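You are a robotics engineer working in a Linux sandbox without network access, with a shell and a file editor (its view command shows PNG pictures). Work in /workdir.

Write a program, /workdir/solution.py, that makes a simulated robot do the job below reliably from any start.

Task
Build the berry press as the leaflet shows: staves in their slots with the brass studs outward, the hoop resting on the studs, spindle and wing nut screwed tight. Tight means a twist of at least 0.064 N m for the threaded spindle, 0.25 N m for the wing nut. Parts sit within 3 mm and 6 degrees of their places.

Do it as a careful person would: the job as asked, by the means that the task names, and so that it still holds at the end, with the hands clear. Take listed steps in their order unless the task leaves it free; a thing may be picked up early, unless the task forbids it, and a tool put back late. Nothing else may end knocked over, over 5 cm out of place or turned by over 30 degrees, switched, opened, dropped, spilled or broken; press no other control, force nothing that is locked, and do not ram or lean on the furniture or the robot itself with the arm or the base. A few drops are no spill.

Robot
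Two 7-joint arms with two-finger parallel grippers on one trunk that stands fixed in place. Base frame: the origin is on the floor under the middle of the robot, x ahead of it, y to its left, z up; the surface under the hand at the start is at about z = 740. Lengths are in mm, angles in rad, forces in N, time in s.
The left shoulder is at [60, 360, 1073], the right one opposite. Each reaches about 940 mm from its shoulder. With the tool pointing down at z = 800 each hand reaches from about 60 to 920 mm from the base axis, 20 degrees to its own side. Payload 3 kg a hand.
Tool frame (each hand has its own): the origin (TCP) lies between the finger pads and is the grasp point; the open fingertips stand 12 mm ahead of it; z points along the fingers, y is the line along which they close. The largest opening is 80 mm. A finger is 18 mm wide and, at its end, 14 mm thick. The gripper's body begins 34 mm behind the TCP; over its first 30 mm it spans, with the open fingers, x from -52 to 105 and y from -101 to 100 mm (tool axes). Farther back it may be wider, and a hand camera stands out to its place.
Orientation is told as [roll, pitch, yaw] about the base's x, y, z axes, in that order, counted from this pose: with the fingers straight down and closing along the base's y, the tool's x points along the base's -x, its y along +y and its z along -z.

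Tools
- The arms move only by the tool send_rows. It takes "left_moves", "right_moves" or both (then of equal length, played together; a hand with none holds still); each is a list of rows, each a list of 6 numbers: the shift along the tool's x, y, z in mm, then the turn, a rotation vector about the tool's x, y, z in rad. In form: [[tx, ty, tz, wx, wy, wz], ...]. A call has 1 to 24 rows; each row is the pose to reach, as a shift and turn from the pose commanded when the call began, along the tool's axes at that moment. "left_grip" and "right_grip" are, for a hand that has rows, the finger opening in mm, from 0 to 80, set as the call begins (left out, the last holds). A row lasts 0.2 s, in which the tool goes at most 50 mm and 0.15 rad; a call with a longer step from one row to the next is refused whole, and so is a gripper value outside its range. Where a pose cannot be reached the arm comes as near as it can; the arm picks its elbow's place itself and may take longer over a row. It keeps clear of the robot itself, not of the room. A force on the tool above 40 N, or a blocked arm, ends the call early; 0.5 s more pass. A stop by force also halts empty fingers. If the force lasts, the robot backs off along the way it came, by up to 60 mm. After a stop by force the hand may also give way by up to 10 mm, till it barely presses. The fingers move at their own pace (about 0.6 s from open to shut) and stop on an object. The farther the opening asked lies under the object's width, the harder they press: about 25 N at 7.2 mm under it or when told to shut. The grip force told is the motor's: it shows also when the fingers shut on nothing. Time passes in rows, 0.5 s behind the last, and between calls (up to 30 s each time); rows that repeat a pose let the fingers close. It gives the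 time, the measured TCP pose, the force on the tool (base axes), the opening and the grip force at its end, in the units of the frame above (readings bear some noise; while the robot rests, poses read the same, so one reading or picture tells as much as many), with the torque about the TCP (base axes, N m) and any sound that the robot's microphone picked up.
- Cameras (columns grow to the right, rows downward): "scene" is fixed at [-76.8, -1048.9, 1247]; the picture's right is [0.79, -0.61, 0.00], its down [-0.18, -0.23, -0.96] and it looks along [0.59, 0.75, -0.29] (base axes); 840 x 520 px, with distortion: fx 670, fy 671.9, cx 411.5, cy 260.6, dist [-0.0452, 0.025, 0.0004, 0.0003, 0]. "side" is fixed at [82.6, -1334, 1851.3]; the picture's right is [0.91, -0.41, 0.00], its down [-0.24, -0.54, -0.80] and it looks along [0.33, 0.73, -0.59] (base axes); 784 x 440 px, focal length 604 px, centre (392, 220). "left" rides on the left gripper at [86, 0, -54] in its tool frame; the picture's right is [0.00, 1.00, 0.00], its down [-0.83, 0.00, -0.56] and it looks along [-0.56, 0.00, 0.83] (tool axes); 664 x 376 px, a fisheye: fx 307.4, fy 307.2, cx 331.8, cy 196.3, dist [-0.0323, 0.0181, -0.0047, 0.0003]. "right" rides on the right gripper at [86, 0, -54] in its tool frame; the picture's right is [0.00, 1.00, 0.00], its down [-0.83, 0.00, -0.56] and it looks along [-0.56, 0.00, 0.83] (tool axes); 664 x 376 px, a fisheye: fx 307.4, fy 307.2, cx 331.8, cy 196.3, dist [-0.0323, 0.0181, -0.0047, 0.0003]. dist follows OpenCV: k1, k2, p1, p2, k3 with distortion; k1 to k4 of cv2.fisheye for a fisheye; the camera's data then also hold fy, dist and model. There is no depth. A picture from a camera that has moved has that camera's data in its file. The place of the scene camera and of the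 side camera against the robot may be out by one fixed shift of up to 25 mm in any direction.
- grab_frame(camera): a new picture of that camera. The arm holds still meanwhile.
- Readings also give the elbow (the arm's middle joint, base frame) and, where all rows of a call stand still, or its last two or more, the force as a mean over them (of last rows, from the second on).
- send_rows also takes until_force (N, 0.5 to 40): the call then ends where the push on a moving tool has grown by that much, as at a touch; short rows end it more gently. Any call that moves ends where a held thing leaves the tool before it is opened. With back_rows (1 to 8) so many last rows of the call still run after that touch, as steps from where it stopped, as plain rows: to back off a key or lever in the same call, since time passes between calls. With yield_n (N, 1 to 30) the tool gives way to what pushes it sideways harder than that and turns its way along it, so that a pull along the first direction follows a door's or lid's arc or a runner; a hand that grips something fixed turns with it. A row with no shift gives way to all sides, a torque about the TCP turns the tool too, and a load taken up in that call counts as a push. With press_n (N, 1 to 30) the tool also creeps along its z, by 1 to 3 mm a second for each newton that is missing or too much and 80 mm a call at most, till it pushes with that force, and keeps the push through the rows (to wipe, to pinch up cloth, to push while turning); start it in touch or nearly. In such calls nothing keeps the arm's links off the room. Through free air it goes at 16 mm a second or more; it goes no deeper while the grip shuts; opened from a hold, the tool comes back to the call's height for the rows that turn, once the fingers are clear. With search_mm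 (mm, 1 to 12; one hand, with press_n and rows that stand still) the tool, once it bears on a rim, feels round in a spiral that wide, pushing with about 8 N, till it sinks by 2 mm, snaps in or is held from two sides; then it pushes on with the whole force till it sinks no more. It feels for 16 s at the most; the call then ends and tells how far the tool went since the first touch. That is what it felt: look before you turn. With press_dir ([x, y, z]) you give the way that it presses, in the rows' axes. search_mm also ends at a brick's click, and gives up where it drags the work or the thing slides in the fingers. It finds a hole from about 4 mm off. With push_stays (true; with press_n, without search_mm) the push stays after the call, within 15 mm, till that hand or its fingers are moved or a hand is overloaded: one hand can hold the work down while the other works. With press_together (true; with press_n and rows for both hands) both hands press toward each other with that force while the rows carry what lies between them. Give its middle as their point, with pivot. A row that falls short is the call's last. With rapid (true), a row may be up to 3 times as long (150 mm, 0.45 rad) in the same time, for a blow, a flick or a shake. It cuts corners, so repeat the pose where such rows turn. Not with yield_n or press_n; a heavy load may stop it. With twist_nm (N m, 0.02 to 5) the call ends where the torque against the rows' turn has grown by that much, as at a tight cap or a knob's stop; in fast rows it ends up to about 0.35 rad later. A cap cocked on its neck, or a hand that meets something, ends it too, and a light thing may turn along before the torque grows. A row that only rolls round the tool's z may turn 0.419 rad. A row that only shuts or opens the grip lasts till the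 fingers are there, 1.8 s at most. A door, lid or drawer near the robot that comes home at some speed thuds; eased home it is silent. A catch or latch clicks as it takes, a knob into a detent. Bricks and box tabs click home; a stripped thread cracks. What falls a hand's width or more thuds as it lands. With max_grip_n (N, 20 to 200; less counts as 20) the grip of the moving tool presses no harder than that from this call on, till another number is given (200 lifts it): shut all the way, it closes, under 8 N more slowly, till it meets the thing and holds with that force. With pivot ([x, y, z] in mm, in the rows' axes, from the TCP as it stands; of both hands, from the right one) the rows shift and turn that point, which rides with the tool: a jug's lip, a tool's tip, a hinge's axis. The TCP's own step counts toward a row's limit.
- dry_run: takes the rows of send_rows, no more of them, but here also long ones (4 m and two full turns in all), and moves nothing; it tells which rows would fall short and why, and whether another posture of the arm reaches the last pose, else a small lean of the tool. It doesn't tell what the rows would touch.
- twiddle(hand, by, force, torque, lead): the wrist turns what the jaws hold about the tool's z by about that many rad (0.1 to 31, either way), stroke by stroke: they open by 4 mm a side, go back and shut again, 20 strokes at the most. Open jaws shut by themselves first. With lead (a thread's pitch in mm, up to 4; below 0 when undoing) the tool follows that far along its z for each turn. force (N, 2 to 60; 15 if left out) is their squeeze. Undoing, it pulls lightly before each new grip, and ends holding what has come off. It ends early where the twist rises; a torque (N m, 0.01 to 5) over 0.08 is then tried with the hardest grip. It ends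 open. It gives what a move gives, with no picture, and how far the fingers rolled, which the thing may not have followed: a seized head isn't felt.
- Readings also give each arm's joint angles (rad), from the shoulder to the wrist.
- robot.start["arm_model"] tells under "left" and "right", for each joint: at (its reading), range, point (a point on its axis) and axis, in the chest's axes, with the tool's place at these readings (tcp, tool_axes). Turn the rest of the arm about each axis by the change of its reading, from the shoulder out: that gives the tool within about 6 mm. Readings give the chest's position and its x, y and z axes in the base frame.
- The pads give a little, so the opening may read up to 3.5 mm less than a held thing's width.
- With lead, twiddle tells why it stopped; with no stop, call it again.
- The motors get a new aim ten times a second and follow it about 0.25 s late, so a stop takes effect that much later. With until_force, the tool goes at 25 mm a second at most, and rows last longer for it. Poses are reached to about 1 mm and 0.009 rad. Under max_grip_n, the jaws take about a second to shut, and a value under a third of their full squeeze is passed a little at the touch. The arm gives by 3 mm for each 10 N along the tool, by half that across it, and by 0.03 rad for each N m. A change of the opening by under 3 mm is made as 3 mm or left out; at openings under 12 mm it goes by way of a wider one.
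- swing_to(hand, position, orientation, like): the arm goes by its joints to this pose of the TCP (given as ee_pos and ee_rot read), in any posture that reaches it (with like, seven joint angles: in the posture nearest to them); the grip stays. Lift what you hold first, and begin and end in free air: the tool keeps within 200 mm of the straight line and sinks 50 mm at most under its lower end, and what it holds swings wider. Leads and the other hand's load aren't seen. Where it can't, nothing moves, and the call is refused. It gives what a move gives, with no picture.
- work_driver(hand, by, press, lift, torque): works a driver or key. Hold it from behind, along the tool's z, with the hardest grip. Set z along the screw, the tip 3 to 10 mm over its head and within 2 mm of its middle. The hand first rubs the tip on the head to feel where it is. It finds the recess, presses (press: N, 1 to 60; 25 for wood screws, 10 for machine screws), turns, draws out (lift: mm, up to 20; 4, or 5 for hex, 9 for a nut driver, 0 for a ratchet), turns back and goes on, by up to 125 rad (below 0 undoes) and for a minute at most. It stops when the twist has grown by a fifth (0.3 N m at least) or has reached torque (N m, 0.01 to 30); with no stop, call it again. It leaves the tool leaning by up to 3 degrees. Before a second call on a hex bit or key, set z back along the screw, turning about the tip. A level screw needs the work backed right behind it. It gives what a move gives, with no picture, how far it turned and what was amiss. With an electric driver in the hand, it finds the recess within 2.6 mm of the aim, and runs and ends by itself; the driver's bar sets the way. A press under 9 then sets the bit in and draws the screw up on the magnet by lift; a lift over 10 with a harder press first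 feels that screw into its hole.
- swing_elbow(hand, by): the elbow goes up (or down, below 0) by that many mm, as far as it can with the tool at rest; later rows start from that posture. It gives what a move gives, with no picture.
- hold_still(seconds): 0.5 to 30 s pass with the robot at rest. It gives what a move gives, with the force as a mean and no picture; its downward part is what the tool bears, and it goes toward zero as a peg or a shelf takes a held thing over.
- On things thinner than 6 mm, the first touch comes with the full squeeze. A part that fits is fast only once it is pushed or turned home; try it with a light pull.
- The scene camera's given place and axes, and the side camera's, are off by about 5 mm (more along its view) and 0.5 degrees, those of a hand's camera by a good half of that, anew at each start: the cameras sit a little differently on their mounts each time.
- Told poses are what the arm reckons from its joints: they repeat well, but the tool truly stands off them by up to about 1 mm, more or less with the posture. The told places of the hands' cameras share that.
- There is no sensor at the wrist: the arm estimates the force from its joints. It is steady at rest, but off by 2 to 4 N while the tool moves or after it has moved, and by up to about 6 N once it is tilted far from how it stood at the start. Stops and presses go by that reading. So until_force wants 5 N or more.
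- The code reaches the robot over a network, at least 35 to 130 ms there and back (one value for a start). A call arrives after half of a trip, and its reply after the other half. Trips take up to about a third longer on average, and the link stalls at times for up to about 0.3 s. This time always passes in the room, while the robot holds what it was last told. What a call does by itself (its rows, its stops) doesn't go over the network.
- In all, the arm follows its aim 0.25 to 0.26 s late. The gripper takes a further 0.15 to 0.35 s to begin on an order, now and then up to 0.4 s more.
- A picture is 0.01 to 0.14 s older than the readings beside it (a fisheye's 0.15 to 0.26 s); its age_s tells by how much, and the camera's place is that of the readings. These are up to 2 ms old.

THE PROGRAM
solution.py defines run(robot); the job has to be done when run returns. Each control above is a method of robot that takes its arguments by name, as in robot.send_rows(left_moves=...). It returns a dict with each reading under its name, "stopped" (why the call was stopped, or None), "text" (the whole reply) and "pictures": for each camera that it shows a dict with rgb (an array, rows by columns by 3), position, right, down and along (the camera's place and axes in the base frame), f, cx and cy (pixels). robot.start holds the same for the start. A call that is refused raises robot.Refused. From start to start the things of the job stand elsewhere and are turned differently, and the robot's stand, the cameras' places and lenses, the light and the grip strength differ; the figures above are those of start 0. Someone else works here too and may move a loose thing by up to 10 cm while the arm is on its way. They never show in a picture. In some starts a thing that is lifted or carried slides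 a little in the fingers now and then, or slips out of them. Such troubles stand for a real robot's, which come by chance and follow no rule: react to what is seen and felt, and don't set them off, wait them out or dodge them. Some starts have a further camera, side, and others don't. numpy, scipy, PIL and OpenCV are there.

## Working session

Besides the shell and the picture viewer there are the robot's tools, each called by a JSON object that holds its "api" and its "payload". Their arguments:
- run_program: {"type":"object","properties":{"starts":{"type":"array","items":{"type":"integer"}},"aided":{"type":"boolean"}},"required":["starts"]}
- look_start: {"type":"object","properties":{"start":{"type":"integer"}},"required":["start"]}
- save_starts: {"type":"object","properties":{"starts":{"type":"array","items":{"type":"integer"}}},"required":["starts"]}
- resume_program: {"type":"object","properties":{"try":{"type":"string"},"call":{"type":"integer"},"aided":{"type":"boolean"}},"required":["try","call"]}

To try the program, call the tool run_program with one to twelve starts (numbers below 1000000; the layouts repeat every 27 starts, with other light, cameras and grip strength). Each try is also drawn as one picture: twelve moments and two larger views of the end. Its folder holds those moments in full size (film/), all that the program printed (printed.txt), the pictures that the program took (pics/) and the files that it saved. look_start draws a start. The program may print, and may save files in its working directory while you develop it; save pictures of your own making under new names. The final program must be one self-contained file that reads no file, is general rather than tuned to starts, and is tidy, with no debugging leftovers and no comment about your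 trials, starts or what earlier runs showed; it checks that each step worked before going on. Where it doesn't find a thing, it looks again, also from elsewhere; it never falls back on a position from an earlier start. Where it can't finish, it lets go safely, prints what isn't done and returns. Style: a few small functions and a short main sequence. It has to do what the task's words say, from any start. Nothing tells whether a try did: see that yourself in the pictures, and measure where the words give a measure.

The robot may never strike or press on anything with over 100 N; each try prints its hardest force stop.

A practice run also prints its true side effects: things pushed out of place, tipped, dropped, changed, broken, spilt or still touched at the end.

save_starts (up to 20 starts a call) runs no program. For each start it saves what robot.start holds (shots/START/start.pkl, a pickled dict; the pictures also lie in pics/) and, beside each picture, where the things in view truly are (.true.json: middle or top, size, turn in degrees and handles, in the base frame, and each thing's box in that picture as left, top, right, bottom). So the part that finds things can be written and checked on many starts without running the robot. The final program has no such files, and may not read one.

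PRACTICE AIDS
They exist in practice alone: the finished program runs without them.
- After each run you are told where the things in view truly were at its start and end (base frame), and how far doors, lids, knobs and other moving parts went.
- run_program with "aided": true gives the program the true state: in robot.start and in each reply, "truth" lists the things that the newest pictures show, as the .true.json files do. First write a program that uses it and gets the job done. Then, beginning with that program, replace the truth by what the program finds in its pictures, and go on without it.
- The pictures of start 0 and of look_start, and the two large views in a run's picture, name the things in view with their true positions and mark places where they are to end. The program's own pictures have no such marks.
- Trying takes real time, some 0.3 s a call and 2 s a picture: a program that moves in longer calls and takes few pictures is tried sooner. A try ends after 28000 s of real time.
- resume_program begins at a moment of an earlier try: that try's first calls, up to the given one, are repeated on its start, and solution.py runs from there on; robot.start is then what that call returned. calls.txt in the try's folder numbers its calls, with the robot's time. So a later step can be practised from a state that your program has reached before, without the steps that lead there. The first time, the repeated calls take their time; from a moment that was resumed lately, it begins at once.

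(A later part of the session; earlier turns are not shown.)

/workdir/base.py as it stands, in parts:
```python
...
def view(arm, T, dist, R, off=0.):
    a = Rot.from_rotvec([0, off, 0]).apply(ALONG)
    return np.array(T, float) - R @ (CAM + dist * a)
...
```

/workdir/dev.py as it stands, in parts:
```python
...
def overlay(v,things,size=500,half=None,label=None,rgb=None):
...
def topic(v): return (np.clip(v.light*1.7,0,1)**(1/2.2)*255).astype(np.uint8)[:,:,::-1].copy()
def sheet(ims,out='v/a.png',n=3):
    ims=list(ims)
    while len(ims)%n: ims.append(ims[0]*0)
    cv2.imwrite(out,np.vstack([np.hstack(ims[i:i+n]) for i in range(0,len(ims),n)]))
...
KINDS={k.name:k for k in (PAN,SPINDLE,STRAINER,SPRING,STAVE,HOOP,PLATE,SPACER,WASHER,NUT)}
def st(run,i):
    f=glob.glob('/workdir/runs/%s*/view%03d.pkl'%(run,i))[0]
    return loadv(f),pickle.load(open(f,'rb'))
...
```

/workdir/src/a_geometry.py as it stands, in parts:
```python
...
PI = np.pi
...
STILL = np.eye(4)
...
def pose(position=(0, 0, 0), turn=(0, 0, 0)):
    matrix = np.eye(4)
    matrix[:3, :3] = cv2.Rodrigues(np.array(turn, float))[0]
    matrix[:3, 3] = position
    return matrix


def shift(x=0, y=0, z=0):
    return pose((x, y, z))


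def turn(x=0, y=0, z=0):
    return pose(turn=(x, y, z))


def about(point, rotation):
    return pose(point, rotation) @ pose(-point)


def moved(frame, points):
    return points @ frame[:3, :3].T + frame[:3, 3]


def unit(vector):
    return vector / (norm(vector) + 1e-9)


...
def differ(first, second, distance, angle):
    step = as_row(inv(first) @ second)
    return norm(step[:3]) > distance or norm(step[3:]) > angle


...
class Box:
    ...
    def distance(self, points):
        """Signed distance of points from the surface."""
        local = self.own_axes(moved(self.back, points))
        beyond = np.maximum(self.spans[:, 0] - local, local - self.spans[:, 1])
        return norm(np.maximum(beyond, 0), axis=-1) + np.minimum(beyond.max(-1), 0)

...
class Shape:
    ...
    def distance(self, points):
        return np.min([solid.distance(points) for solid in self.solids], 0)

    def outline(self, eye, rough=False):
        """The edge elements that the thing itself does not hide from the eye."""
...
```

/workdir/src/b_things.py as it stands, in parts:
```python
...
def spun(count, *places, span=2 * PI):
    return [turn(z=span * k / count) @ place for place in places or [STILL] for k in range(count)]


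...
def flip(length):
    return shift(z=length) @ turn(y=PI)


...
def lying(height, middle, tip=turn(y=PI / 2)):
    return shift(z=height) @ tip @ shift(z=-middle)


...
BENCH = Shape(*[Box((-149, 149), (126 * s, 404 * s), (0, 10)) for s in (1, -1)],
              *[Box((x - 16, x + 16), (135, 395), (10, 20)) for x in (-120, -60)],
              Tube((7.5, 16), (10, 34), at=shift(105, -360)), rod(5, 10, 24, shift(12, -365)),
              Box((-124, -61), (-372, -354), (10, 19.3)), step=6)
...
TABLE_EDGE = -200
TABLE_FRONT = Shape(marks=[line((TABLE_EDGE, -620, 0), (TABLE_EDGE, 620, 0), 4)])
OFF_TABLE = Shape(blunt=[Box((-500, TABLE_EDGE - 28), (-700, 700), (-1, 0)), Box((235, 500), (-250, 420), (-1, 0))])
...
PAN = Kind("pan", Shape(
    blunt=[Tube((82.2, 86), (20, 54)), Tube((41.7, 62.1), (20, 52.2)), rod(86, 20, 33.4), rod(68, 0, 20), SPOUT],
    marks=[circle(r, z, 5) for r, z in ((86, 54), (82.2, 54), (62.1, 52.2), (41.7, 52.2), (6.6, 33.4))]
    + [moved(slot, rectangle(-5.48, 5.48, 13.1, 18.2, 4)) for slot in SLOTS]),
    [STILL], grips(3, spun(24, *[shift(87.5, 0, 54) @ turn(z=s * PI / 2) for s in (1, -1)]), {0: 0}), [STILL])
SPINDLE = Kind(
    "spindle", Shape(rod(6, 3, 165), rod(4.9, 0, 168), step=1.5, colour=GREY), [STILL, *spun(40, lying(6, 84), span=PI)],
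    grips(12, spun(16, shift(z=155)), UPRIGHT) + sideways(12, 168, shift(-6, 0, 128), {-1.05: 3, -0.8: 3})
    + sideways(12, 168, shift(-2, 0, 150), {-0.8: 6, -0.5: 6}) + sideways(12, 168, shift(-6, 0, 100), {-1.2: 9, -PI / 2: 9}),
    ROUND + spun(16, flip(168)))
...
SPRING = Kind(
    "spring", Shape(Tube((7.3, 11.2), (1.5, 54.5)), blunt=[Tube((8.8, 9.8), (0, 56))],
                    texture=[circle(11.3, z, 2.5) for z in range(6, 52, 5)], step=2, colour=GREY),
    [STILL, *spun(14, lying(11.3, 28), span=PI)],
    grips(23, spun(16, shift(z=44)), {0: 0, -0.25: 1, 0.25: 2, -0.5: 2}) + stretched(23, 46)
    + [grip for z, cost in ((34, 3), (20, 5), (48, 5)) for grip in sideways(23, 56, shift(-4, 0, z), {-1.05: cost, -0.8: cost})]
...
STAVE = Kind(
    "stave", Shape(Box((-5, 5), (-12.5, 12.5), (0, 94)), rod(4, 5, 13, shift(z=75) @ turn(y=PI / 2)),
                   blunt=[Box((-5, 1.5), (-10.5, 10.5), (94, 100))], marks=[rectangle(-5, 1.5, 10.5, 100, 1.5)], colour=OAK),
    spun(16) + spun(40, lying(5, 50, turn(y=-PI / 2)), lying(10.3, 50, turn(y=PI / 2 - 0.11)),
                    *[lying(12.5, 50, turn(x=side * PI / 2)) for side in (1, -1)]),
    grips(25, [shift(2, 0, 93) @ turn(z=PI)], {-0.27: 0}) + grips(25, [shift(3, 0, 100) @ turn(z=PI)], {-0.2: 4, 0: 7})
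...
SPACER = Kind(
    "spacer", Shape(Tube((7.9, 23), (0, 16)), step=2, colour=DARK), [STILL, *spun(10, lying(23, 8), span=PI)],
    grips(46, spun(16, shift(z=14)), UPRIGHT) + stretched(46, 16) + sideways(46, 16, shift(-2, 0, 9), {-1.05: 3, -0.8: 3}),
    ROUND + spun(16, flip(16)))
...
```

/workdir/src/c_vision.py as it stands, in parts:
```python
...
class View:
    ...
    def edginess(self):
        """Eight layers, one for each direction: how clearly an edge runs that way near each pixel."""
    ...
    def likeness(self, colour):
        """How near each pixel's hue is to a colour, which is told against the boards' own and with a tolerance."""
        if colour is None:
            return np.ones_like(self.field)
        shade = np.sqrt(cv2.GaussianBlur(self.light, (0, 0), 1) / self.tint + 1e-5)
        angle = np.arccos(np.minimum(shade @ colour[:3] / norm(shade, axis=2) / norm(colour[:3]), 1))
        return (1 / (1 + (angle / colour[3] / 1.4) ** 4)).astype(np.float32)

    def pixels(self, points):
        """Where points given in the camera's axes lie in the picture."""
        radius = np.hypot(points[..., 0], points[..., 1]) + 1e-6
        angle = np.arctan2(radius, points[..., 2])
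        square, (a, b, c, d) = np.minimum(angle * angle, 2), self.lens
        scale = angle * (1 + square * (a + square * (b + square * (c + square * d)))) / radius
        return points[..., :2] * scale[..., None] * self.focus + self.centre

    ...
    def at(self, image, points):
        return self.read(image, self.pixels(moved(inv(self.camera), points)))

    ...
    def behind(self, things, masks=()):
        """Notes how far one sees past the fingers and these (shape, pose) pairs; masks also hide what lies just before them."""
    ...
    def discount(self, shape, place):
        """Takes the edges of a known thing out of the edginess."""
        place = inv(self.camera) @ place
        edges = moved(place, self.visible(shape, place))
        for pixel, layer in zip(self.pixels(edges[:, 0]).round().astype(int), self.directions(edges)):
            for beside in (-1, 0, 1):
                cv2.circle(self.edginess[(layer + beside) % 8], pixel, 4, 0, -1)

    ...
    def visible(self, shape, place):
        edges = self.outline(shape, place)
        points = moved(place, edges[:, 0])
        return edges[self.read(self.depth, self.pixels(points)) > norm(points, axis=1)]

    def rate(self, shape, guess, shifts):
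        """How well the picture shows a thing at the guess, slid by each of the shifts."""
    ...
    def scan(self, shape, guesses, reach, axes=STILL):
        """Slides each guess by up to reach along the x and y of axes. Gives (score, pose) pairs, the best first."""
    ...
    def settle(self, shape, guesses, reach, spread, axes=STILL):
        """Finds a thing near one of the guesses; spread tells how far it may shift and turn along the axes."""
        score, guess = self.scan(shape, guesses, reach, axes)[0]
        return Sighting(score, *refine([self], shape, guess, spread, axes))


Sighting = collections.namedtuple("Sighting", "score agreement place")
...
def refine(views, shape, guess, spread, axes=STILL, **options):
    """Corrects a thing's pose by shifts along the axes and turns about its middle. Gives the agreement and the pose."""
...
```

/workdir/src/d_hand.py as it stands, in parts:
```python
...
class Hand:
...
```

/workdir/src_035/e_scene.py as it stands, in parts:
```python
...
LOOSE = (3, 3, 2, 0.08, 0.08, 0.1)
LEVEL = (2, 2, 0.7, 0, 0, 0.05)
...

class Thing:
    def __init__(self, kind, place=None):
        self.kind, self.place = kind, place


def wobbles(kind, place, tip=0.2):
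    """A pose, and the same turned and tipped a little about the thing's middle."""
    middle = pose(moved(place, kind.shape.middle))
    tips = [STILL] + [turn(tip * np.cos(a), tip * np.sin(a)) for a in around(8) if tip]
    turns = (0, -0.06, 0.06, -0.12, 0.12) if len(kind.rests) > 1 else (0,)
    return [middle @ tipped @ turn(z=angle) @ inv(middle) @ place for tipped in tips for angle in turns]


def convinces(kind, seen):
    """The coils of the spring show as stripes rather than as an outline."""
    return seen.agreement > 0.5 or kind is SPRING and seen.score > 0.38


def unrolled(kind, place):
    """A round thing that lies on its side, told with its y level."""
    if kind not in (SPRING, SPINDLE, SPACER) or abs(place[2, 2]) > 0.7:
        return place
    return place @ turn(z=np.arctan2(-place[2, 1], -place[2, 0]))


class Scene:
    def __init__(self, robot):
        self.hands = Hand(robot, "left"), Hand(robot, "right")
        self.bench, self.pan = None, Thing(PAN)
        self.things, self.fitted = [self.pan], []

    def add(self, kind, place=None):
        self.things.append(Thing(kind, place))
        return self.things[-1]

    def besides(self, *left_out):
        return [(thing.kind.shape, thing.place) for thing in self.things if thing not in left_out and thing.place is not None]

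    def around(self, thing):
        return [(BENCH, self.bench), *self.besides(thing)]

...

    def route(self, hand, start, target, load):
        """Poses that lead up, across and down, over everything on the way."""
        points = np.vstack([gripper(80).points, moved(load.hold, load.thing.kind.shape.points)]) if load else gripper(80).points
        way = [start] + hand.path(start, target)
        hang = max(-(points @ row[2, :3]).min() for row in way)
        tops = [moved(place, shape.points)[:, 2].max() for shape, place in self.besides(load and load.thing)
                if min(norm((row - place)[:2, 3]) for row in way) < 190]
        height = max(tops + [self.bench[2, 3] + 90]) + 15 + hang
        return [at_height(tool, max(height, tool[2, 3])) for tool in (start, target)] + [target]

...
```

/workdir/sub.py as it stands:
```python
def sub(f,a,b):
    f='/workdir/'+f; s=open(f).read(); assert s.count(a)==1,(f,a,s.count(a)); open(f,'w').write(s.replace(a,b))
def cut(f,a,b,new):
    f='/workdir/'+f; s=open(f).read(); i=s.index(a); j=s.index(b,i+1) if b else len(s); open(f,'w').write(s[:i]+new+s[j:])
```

```bash
cd /workdir && cat > /tmp/e1.py <<'EOF'
from sub import *
cut('src/e_scene.py','class Thing:','    def route(','''class Thing:
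    """The place is None while it is not known; the trail tells where a lost thing has been."""

    def __init__(self, kind, place=None):
        self.kind, self.place, self.trail, self.misses = kind, place, [], []


def middle_of(kind, place):
    return moved(place, kind.shape.middle)


def wobbles(kind, place, tip=0.2):
    """A pose, and the same turned and tipped a little about the thing's middle."""
    middle = middle_of(kind, place)
    tips = [STILL] + [about(middle, (tip * np.cos(a), tip * np.sin(a), 0)) for a in around(8) if tip]
    turns = (0, -0.06, 0.06, -0.12, 0.12) if len(kind.rests) > 1 else (0,)
    return [tipped @ about(middle, (0, 0, angle)) @ place for tipped in tips for angle in turns]


def convinces(kind, seen):
    """The coils of the spring show as stripes rather than as an outline."""
    return seen.agreement > 0.5 or kind is SPRING and seen.score > 0.38


def unrolled(kind, place):
    """A round thing that lies on its side, told with its y level."""
    if kind not in (SPRING, SPINDLE, SPACER) or abs(place[2, 2]) > 0.95:
        return place
    return place @ turn(z=np.arctan2(-place[2, 1], -place[2, 0]))


def way_round(views, kind, seen):
    """A stave's outline is much the same from either face and either end: tries which way round the pictures bear out."""
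    if kind is not STAVE:
        return seen
    fits = [refine(views, kind.shape, seen.place @ twin, LOOSE) for twin in spun(2, STILL, flip(100))]
    evidence = [(agreement - 0.35) * sum(len(view.visible(kind.shape, inv(view.camera) @ place)) for view in views) for agreement, place in fits]
    best = np.argmax(np.add(evidence, (3, 0, 0, 0)))
    return Sighting(seen.score, *fits[best]) if best else seen


def triangulate(views, kind, guess):
    """Lays one pose on several pictures; the guess is from the first. The thing may lie on another or lean on it."""
    middle, along = middle_of(kind, guess), guess[:3, 2 if abs(guess[2, 2]) < 0.7 else 0]
    ray = unit(middle - views[0].camera[:3, 3])
    across = unit(np.cross(ray, along))
    shifts = np.array(list(itertools.product(range(-96, 9, 3), range(-24, 25, 8), (-1.5, 0, 1.5)))) @ [ray, np.cross(across, ray), across]
    rolls = {STAVE.name: 5, SPINDLE.name: 0, SPRING.name: 0}.get(kind.name, 2)
    found = []
    for tilt, twist, roll in itertools.product(range(-7, 8), (-1, 0, 1), range(-rolls, rolls + 1)):
        place = about(middle, 0.05 * twist * ray) @ about(middle, 0.14 * tilt * across) @ about(middle, 0.29 * roll * along) @ guess
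        scores = np.mean([view.rate(kind.shape, place, shifts) for view in views], 0)
        found.append((scores.max(), pose(shifts[scores.argmax()]) @ place))
    guesses = [guess] + [place for _, place in sorted(found, key=lambda pair: -pair[0])[:5]]
    fits = [refine(views, kind.shape, place, (4, 4, 4, 0.1, 0.1, 0.1)) for place in guesses]
    sightings = [Sighting(np.mean([view.rate(kind.shape, place, np.zeros((1, 3))) for view in views]), agreement, place) for agreement, place in fits]
    return way_round(views, kind, max(sightings, key=merit))


def merit(seen):
    return seen.score * seen.agreement


class Scene:
    def __init__(self, robot):
        self.hands = Hand(robot, "left"), Hand(robot, "right")
        self.bench, self.pan = None, Thing(PAN)
        self.things, self.fitted = [self.pan], []

    def add(self, kind, place=None):
        self.things.append(Thing(kind, place))
        return self.things[-1]

    def besides(self, *left_out):
        return [(thing.kind.shape, thing.place) for thing in self.things if thing not in left_out and thing.place is not None]

    def around(self, thing):
        return [(BENCH, self.bench), *self.besides(thing)]

    def floors(self, points, margin=0):
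        """The height of the table or the bench under points, which are given in the bench's axes."""
        return np.max([z * (BENCH.distance(points * (1, 1, 0) + (0, 0, z - 4)) < -margin) for z in (19.3, 10)], 0)

    def grounded(self, view, kind, place):
        """Slides a guess along the line of sight till it rests on what lies under it."""
        ray = middle_of(kind, place) - view.camera[:3, 3]
        for _ in range(2):
            points = moved(inv(self.bench) @ place, kind.shape.points[::3])
            place = pose(ray * (self.floors(points, 3) - points[:, 2]).max() / min(ray[2], -1)) @ place
        return place

    def flat(self, kind, place):
        """The nearest pose in which a thing rests flat on the table or the bench."""
        up = place[:3, :3] @ max((rest[2, :3] for rest in kind.rests), key=lambda up: up @ place[2, :3])
        axis = np.cross(up, [0, 0, 1])
        place = about(middle_of(kind, place), unit(axis) * np.arctan2(norm(axis), up[2])) @ place
        points = moved(inv(self.bench) @ place, kind.shape.points)
        return shift(z=np.percentile(self.floors(points), 70) - points[:, 2].min()) @ place

    def locate(self, view, kind, guess, reach):
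        """Finds a loose thing near a guess: flat on its support, unless it is known to be off that or clearly shows tipped."""
        flat, places = self.flat(kind, guess), wobbles(kind, guess)
        if differ(guess, flat, 20, 0.5):
            return view.settle(kind.shape, places, reach, LOOSE)
        level = view.settle(kind.shape, wobbles(kind, flat, 0), reach, LEVEL)
        if kind is SPRING:
            return level
        tipped = view.settle(kind.shape, [guess] + [self.grounded(view, kind, place) for place in places], reach, LOOSE)
        return tipped if tipped.agreement > level.agreement + 0.08 else level

    def declutter(self, view):
        """Takes the edges of all that is known out of a picture's edginess."""
        front = view.behind(self.besides()).scan(TABLE_FRONT, [self.bench], 16)[0][1]
        for shape, place in (TABLE_FRONT, front), *self.around(None):
            view.discount(shape, place)
        return view

    def search(self, view, thing):
        """Seeks a thing where the picture shows edges of its colour that nothing known accounts for. Gives some sightings."""
        kind = thing.kind
        view.behind([], [(OFF_TABLE, self.bench), *self.besides(thing, thing.trail and self.pan)])
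        strange = view.edginess.max(0) * (view.depth == view.field.max()) * cv2.dilate(view.likeness(kind.shape.colour), np.ones((5, 5)))
        likely = cv2.dilate(cv2.blur(strange, (25, 25)), np.ones((60, 60))) * (view.field > 0)
        spots = [self.bench @ shift(x, y, 10) for x in range(TABLE_EDGE + 10, 200, 64) for y in range(-512, 513, 64)]
        spots = [(view.at(likely, spot[:3, 3]), spot) for spot in spots if norm((spot - view.camera)[:3, 3]) < 480]
        spots = [spot for chance, spot in sorted(spots, key=lambda pair: -pair[0])[:1400 // len(kind.rests)] if chance > 0.1]
        guesses = []
        for _, guess in view.scan(kind.shape, [spot @ rest for spot in spots for rest in kind.rests], 32)[:40]:
            if sum(norm(middle_of(kind, guess) - middle_of(kind, other)) < 50 for other in guesses) < 3:
                guesses.append(guess)
        return [self.locate(view, kind, self.grounded(view, kind, guess), 7) for guess in guesses[:7]]

    def note(self, thing, place):
        for fitted in self.fitted if thing is self.pan else ():
            fitted.place = place @ inv(thing.place) @ fitted.place
        thing.place = unrolled(thing.kind, place)

    def follow(self, view, thing):
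        """Corrects a thing's pose from a picture. Tells whether it still is about where it was."""
        kind, seen = thing.kind, Sighting(0, 0, None)
        view.behind(self.around(thing))
        if kind in (PAN, SPINDLE, STAVE) and thing.place[2, 2] > 0.99:
            seen = view.settle(kind.shape, [thing.place], 12, LEVEL)
        if kind is not PAN and not convinces(kind, seen):
            seen = self.locate(view, kind, thing.place, 12)
        if convinces(kind, seen):
            self.note(thing, way_round([view], kind, seen).place)
        return convinces(kind, seen)

    def sees_pan(self, view):
        return len(view.behind(self.around(self.pan)).visible(PAN.shape, inv(view.camera) @ self.pan.place)) > 115

''')
sub('src/b_things.py','''    spun(16) + spun(40, lying(5, 50, turn(y=-PI / 2)), lying(10.3, 50, turn(y=PI / 2 - 0.11)),
                    *[lying(12.5, 50, turn(x=side * PI / 2)) for side in (1, -1)]),''','''    spun(8, span=PI) + spun(20, lying(5, 50, turn(y=-PI / 2)), lying(10.3, 50, turn(y=PI / 2 - 0.11)),
                            *[lying(12.5, 50, turn(x=side * PI / 2)) for side in (1, -1)], span=PI),''')
EOF
python3 /tmp/e1.py 2>&1 || PYTHONPATH=/workdir python3 /tmp/e1.py
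cat > t40.py <<'EOF'
from dev import *
def scene_at(d,drop=None):
    sc=Scene.__new__(Scene); sc.bench=d['bench']; sc.things=[Thing(KINDS[n],p) for n,p,f in d['things']]; sc.pan=sc.things[0]; sc.fitted=[t for t,(n,p,f) in zip(sc.things,d['things']) if f]; return sc
if __name__=='__main__':
  for run,rng in (('035_start146',range(17,30)),('035_start151',range(39,50)),('034_start124',range(56,66))):
    for i in rng:
        try: v,d=st(run,i)
        except IndexError: continue
        print(run,i,np.round(moved(inv(d['bench']),v.camera[:3,3])),[ (k,n) for k,(n,p,f) in enumerate(d['things']) if p is None])
EOF
python3 t40.py
```

```text
035_start146 17 [ -45. -100.  241.] []
035_start146 18 [  29. -434.  241.] []
035_start146 19 [ -30. -349.  250.] []
035_start146 20 [-199. -101.  250.] []
035_start146 21 [ -31. -348.  305.] [(1, 'spindle')]
035_start146 22 [-200. -102.  306.] [(1, 'spindle')]
035_start146 23 [-234. -274.  305.] [(1, 'spindle')]
035_start146 24 [ -65. -271.  306.] [(1, 'spindle')]
035_start146 25 [-225.  294.  309.] [(1, 'spindle')]
035_start146 26 [-41. 339. 224.] [(1, 'spindle')]
035_start146 27 [-48. 292. 223.] [(1, 'spindle')]
035_start146 28 [-48. 290. 254.] []
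035_start146 29 [-60. 236. 308.] [(1, 'spindle')]
035_start151 39 [-255.    4.  295.] []
035_start151 40 [-231.  159.  178.] []
035_start151 41 [-261.  211.  255.] []
035_start151 42 [-260.  211.  255.] []
035_start151 43 [-257.  211.  310.] [(2, 'stave')]
035_start151 44 [-147.  200.  225.] [(2, 'stave')]
035_start151 45 [-151.  199.  256.] []
035_start151 46 [-144.  198.  256.] []
035_start151 47 [-144.  199.  255.] []
035_start151 48 [-144.  198.  255.] []
035_start151 49 [-144.  198.  256.] []
034_start124 56 [-159.  162.  188.] []
034_start124 57 [-208.  -69.  335.] []
034_start124 58 [-209.  -68.  198.] []
034_start124 59 [-203.  -61.  287.] []
034_start124 60 [-139.  -84.  286.] []
034_start124 61 [-258.  -78.  246.] []
034_start124 62 [-258.  -78.  300.] [(7, 'stave')]
034_start124 63 [-120. -162.  245.] []
034_start124 64 [-119. -162.  301.] [(7, 'stave')]
034_start124 65 [-219. -168.  245.] []
```

```bash
cd /workdir && cat > t41.py <<'EOF'
from t40 import *
def case(run,i,others,k):
    v,d=st(run,i); sc=scene_at(d); th=sc.things[k]; th.place=None; th.trail=[np.zeros(3)]
    t=time.time(); found=sc.search(sc.declutter(v),th); print(run,i,f'{time.time()-t:.0f}s')
    for s in sorted(found,key=merit)[::-1]: print('   ',f'{s.score:.2f} {s.agreement:.2f}',np.round(moved(inv(sc.bench),middle_of(th.kind,s.place))),np.round(s.place[:3,2],2))
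    if not found: return []
    best=max(found,key=merit); ims=[overlay(v,[(th.kind.shape,best.place)],300,label='search')]
    if others:
        views=[v]+[sc.declutter(st(run,j)[0]) for j in others]
        for w in views: w.behind(sc.around(th))
        t=time.time(); s=triangulate(views,th.kind,best.place); print('  tri',f'{s.score:.2f} {s.agreement:.2f}',np.round(moved(inv(sc.bench),middle_of(th.kind,s.place))),np.round(s.place[:3,2],2),f'{time.time()-t:.0f}s')
        ims+=[overlay(w,[(th.kind.shape,s.place)],300) for w in views]
    return ims
if __name__=='__main__':
    ims=case('035_start146',22,(23,20),1)+case('035_start151',43,(44,46),2)+case('034_start124',62,(63,64),7)
    sheet(ims,n=4)
EOF
python3 t41.py
```

```text
035_start146 22 7s
    0.55 0.45 [-53. -13.   6.] [-0.45  0.89  0.  ]
    0.56 0.42 [-54. -11.   6.] [-0.49  0.87  0.  ]
    0.50 0.42 [-41. -35.   6.] [-0.48  0.88  0.  ]
    0.35 0.39 [-19. -73.   6.] [-0.47  0.88  0.  ]
    0.35 0.33 [-28. -60.   6.] [-0.48  0.88  0.  ]
    0.32 0.34 [-14. -97.  16.] [-0.43  0.9   0.  ]
    0.29 0.35 [  67. -270.   16.] [0.41 0.91 0.  ]
  tri 0.51 0.61 [-73. -42.  59.] [-0.45  0.89 -0.05] 1s
035_start151 43 7s
    0.32 0.75 [-92. 415.   6.] [0.59 0.8  0.11]
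    0.33 0.72 [-118.  400.   22.] [-0.59 -0.81  0.  ]
    0.42 0.49 [-85. 162.  26.] [-0.99  0.12  0.11]
    0.43 0.46 [-87. 163.  26.] [-0.99  0.09  0.11]
    0.38 0.51 [-78. 163.  26.] [ 0.99 -0.07  0.11]
    0.30 0.65 [-116.  403.   23.] [0.59 0.81 0.  ]
    0.29 0.39 [-198.  375.   17.] [ 0.02 -0.99 -0.12]
  tri 0.28 0.45 [-90. 415.  14.] [-0.48 -0.61  0.64] 8s
034_start124 62 7s
    0.44 0.54 [-188. -161.   16.] [-0.06  0.95  0.29]
    0.45 0.52 [ 40. -42.  22.] [ 0.99  0.01 -0.12]
    0.45 0.48 [-187. -160.   13.] [-0.05  0.97  0.23]
    0.42 0.48 [ 44. -38.   7.] [ 0.99 -0.01  0.11]
    0.42 0.47 [ 43. -38.   7.] [ 0.99 -0.01  0.11]
    0.39 0.46 [-188.  -69.   16.] [ 0.04 -0.98 -0.2 ]
    0.39 0.42 [-187. -137.   11.] [ 0.01 -1.   -0.03]
  tri 0.24 0.53 [-197. -124.   58.] [ 0.13  0.76 -0.64] 8s
```

View /workdir/v/a.png

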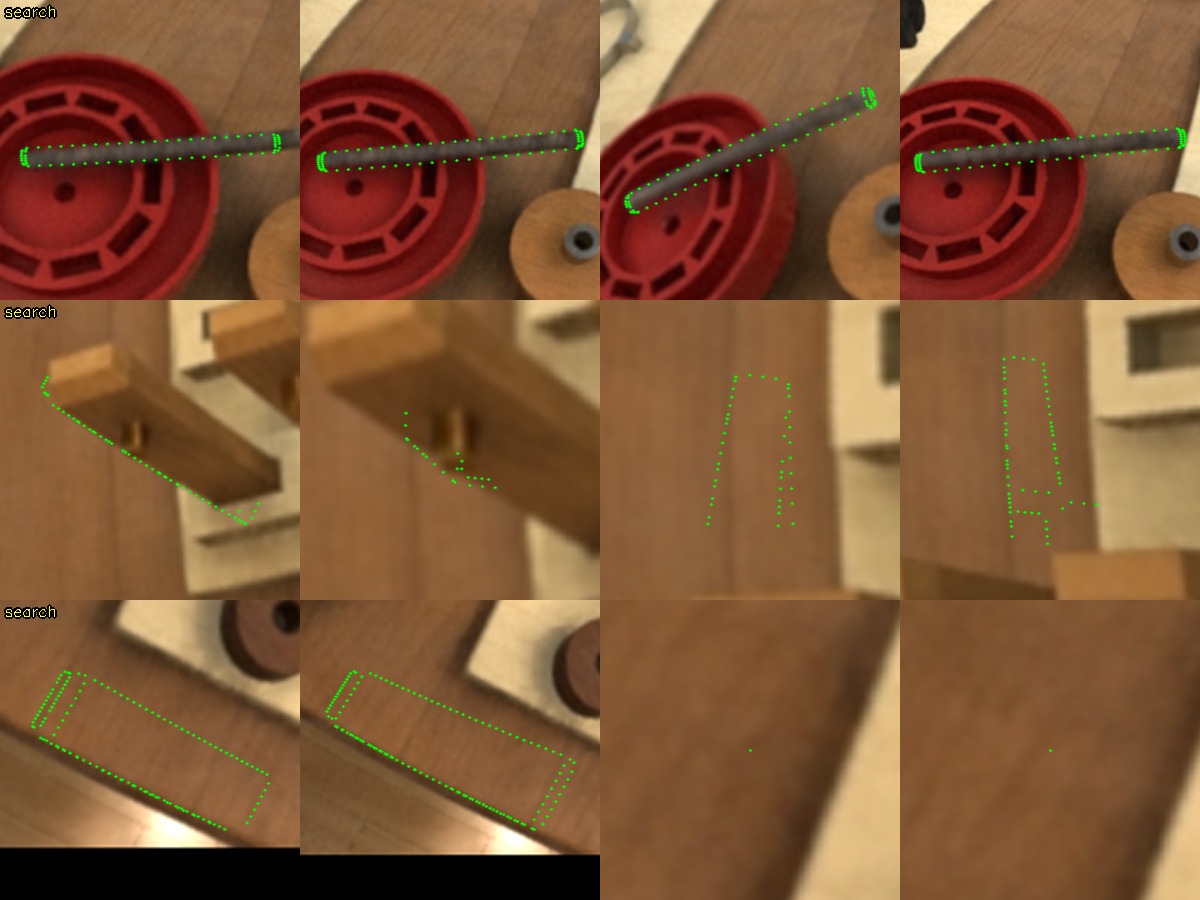

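```bash
cd /workdir && cat > t42.py <<'EOF'
from t40 import *
ims=[]
for run,i,k in (('035_start151',43,2),('034_start124',62,7)):
    v,d=st(run,i); sc=scene_at(d); th=sc.things[k]; th.place=None; th.trail=[1]
    sc.declutter(v); kind=th.kind
    v.behind([], [(OFF_TABLE, sc.bench), *sc.besides(th, sc.pan)])
    strange = v.edginess.max(0) * (v.depth == v.field.max()) * cv2.dilate(v.likeness(kind.shape.colour), np.ones((5, 5)))
    g=lambda x:cv2.cvtColor((np.clip(x,0,1)*255).astype(np.uint8),cv2.COLOR_GRAY2BGR)
    ims+=[topic(v)[::-1,::-1],g(strange)[::-1,::-1]]
sheet(ims,n=2)
EOF
python3 t42.py
```

```text
(no output)
```

View /workdir/v/a.png

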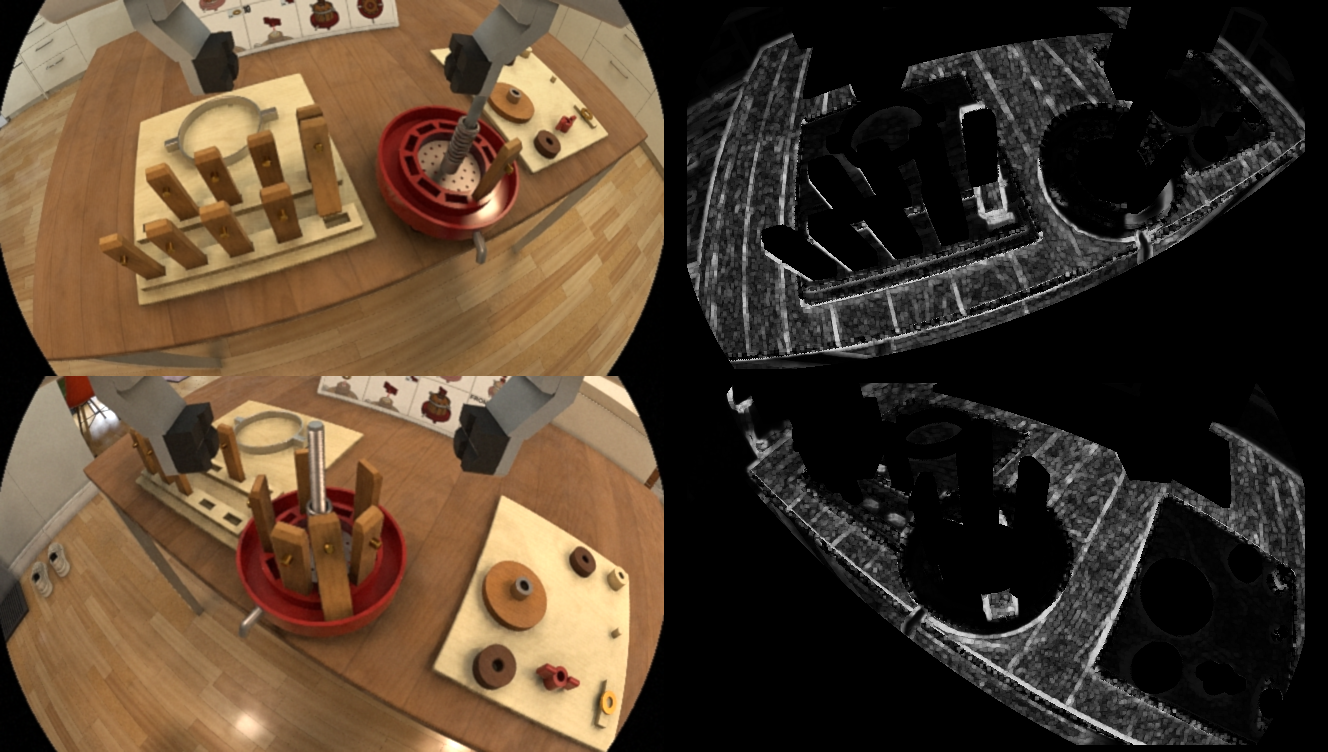

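```bash
cd /workdir && for d in runs/03[345]_*; do grep -B3 -A1 "left the tool" $d/log.txt | grep -v "steer\|follow" | cut -c1-150 | sed "s|^|${d#runs/} |"; done | head -60; grep -l "LOST" runs/03[345]_*/log.txt
```

```text
034_start114 [393 727s] plan hoop left cost 1.2 at [824. 255. 749.] lean 0.00>0.00 wound -0.8>-0.4
034_start114 [400 736s]   took, opening 11.8 off [ 0.1  0.   0.4 -0.   0.1  0. ]
034_start114 [402 739s]   ! send l the held thing left the tool [807.2, 304.9, 960.4] [-0.2, 2.5, -0.3] 0.0 {'heard': 'thud'}
034_start114 [402 739s]   lowered True height 92.9
034_start121 [465 844s] plan pressure plate right cost 0.1 at [ 716. -132.  750.] lean 0.00>0.00 wound -0.7>0.0
034_start121 [473 858s]   took, opening 21.8 off [-0.4  0.  -0.3 -0.  -0.1  0. ]
034_start121 [474 860s]   ! send r the held thing left the tool [713.9, -132.3, 938.1] [0.2, -0.7, 0.3] 0.0 
034_start121 [474 860s]   lowered True height 59.7
034_start121 --
034_start121 [565 988s] plan wing nut left cost 6.2 at [ 576. -311.  752.] lean 0.81>0.80 wound -1.0>-1.2
034_start121 [571 996s]   took, opening 55.4 off [-1.8 -0.   2.8  0.   0.3 -0. ]
034_start121 [572 998s]   ! send l the held thing left the tool [559.6, -305.2, 881.8] [-2.2, 2.3, 2.2] 0.0 
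034_start121 [572 998s]   lowered True height -64.7
034_start134 [79 151s] plan spindle right cost 1.8 at [ 861. -513.  748.] lean 0.25>0.25 wound -0.5>-0.1
034_start134 [86 161s]   took, opening 11.5 off [0.3 0.  0.7 0.  0.2 0. ]
034_start134 [87 162s]   ! send r the held thing left the tool [863.6, -511.6, 1013.0] [0.3, -1.0, -0.8] 0.0 
034_start134 [87 162s]   lowered True height 88.6
035_start135 [483 898s] plan stave left cost 7.6 at [609. 311. 749.] lean 0.20>0.20 wound 0.9>-0.4
035_start135 [490 910s]   took, opening 24.0 off [-0.9  0.   0.8 -0.   0.2  0. ]
035_start135 [491 912s]   ! send l the held thing left the tool [604.4, 312.5, 1003.8] [-0.4, 0.6, 1.8] 0.0 
035_start135 [491 912s]   lowered True height 128.6
035_start135 --
035_start135 [718 1338s] plan wing nut right cost 0.2 at [ 574. -329.  750.] lean 0.01>0.00 wound 1.2>-0.1
035_start135 [724 1346s]   took, opening 56.1 off [-0.6  0.  -0.6 -0.   0.2 -0. ]
035_start135 [725 1348s]   ! send r the held thing left the tool [574.0, -328.9, 917.4] [0.8, 1.0, 0.6] 0.0 
035_start135 [725 1348s]   lowered True height -27.9
035_start146 [75 151s] plan spindle right cost 1.3 at [ 844. -418.  750.] lean 0.25>0.25 wound 0.2>0.2
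035_start146 [82 161s]   took, opening 11.6 off [ 2.   0.  -1.2  0.  -0.2 -0. ]
035_start146 [84 164s]   ! send r the held thing left the tool [669.7, -103.7, 1018.2] [-0.7, -0.5, 1.7] 0.0 {'heard': 'thud'}
035_start146 [84 164s]   lowered True height 94.9
035_start151 [132 345s] plan spring right cost 14.6 at [ 919. -304.  752.] lean 0.52>1.05 wound 2.3>1.3
035_start151 [139 357s]   took, opening 20.8 off [-0.5 -0.  -0.1 -0.  -0.1 -0. ]
035_start151 [140 359s]   ! send r the held thing left the tool [918.1, -302.8, 1021.0] [0.1, -0.6, 1.5] 0.0 {'heard': 'thud'}
035_start151 [140 359s]   lowered True height 193.3
035_start151 --
035_start151 [207 464s] plan stave right cost 2.7 at [622. 160. 751.] lean 0.27>0.27 wound -1.7>0.4
035_start151 [215 479s]   took, opening 24.3 off [ 0.6  0.   0.   0.  -0.1  0. ]
035_start151 [216 480s]   ! send r the held thing left the tool [616.7, 161.3, 973.0] [-0.1, -0.3, 1.6] 0.0 
035_start151 [216 480s]   lowered True height 106.3
runs/034_start114/log.txt
runs/034_start121/log.txt
runs/034_start134/log.txt
runs/035_start135/log.txt
runs/035_start146/log.txt
runs/035_start151/log.txtgrep: runs/033_start100/log.txt: No such file or directory
grep: runs/033_start105/log.txt: No such file or directory
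grep: runs/033_start81/log.txt: No such file or directory
grep: runs/033_start87/log.txt: No such file or directory
```

```bash
cd /workdir && cat > /tmp/e2.py <<'EOF'
from sub import *
cut('src/e_scene.py','    def declutter(','    def note(','''    def declutter(self, view):
        """Takes the edges of all that is known out of a picture's edginess."""
        view.behind(self.besides())
        for shape, place in [(shape, view.scan(shape, [place], reach)[0][1])
                             for (shape, place), reach in zip([(TABLE_FRONT, self.bench), *self.around(None)], [16] + [5] * 30)]:
            view.discount(shape, place)
        return view

    def search(self, view, thing):
        """Seeks a thing where the picture shows edges of its colour that nothing known accounts for. Gives some sightings."""
        kind = thing.kind
        view.behind([], [(OFF_TABLE, self.bench)] + ([] if thing.trail else self.besides(thing)))
        strange = view.edginess.max(0) * (view.depth == view.field.max()) * cv2.dilate(view.likeness(kind.shape.colour), np.ones((5, 5)))
        likely = cv2.dilate(cv2.blur(strange, (25, 25)), np.ones((60, 60))) * (view.field > 0)
        spots = [self.bench @ shift(x, y, z) for x in range(TABLE_EDGE + 10, 200, 64) for y in range(-512, 513, 64) for z in (10, 50)[:1 + bool(thing.trail)]]
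        spots = [(view.at(likely, spot[:3, 3]), spot) for spot in spots if norm((spot - view.camera)[:3, 3]) < 480]
        spots = [spot for chance, spot in sorted(spots, key=lambda pair: -pair[0])[:2000 // len(kind.rests)] if chance > 0.1]
        guesses = []
        for score, guess in view.scan(kind.shape, [spot @ rest for spot in spots for rest in kind.rests], 32)[:60]:
            if all(norm(view.pixels(moved(inv(view.camera), middle_of(kind, guess))) - view.pixels(moved(inv(view.camera), middle_of(kind, other)))) > 40 for _, other in guesses):
                guesses.append((score, guess))
        return guesses[:6]

''')
EOF
PYTHONPATH=/workdir python3 /tmp/e2.py
cat > t43.py <<'EOF'
from t40 import *
ims=[]
for run,i,k in (('035_start151',43,2),('034_start124',62,7)):
    v,d=st(run,i); sc=scene_at(d); th=sc.things[k]; th.place=None; th.trail=[1]
    t=time.time(); sc.declutter(v); t1=time.time(); found=sc.search(v,th); print(run,i,f'{t1-t:.0f}s {time.time()-t1:.0f}s'); v.behind(sc.around(th))
    for sco,g in found:
        s=triangulate([v],th.kind,g)
        print('   ',f'{sco:.2f}',np.round(moved(inv(sc.bench),middle_of(th.kind,g))),np.round(g[:3,2],2),f'> {s.score:.2f} {s.agreement:.2f}',np.round(moved(inv(sc.bench),middle_of(th.kind,s.place))),np.round(s.place[:3,2],2))
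        ims.append(overlay(v,[(th.kind.shape,s.place)],200,label=f'{sco:.2f}>{s.score:.2f} {s.agreement:.2f}'))
sheet(ims,n=6)
EOF
python3 t43.py
```

```text
035_start151 43 0s 9s
    0.47 [-85. 160.  16.] [-0.98  0.16  0.11] > 0.49 0.67 [-79. 157.  19.] [-0.97  0.21  0.13]
    0.36 [-218.   -2.   62.] [-0.15  0.99  0.  ] > 0.42 0.51 [-220.    6.   43.] [-0.11  0.87  0.48]
    0.33 [ 91. 103.  56.] [ 0.99 -0.    0.11] > 0.40 0.61 [ 32. 111.  81.] [0.51 0.31 0.8 ]
    0.33 [-174.  416.   59.] [-1.  0.  0.] > 0.37 0.56 [-175.  417.   52.] [-1.   -0.02  0.02]
    0.32 [-206.  368.   56.] [0.   0.99 0.11] > 0.38 0.50 [-222.  340.  150.] [ 0.14  0.82 -0.55]
    0.31 [-199.  337.   19.] [-0. -1.  0.] > 0.34 0.49 [-210.  324.   71.] [ 0.13 -0.59 -0.79]
034_start124 62 0s 8s
    0.49 [-58. 212.  62.] [-0.59 -0.81  0.  ] > 0.46 0.55 [-58. 213.  53.] [-0.55 -0.72  0.42]
    0.40 [ -90. -112.   22.] [ 0.99 -0.16  0.  ] > 0.56 0.63 [-114. -113.   33.] [ 0.56 -0.11 -0.82]
    0.40 [-17. -96.  56.] [ 0.99 -0.    0.11] > 0.52 0.59 [-96. -94. 113.] [0.8  0.08 0.6 ]
    0.38 [ 34. -38.  16.] [ 0.99 -0.    0.11] > 0.40 0.48 [ 39. -37.  11.] [ 1.   -0.01  0.09]
    0.36 [-128.   10.   56.] [0.7  0.7  0.11] > 0.41 0.64 [-149.   -6.   81.] [0.52 0.53 0.67]
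    0.34 [-150. -128.   19.] [-1.  0.  0.] > 0.37 0.56 [-163. -120.   52.] [-0.59 -0.11 -0.8 ]
```

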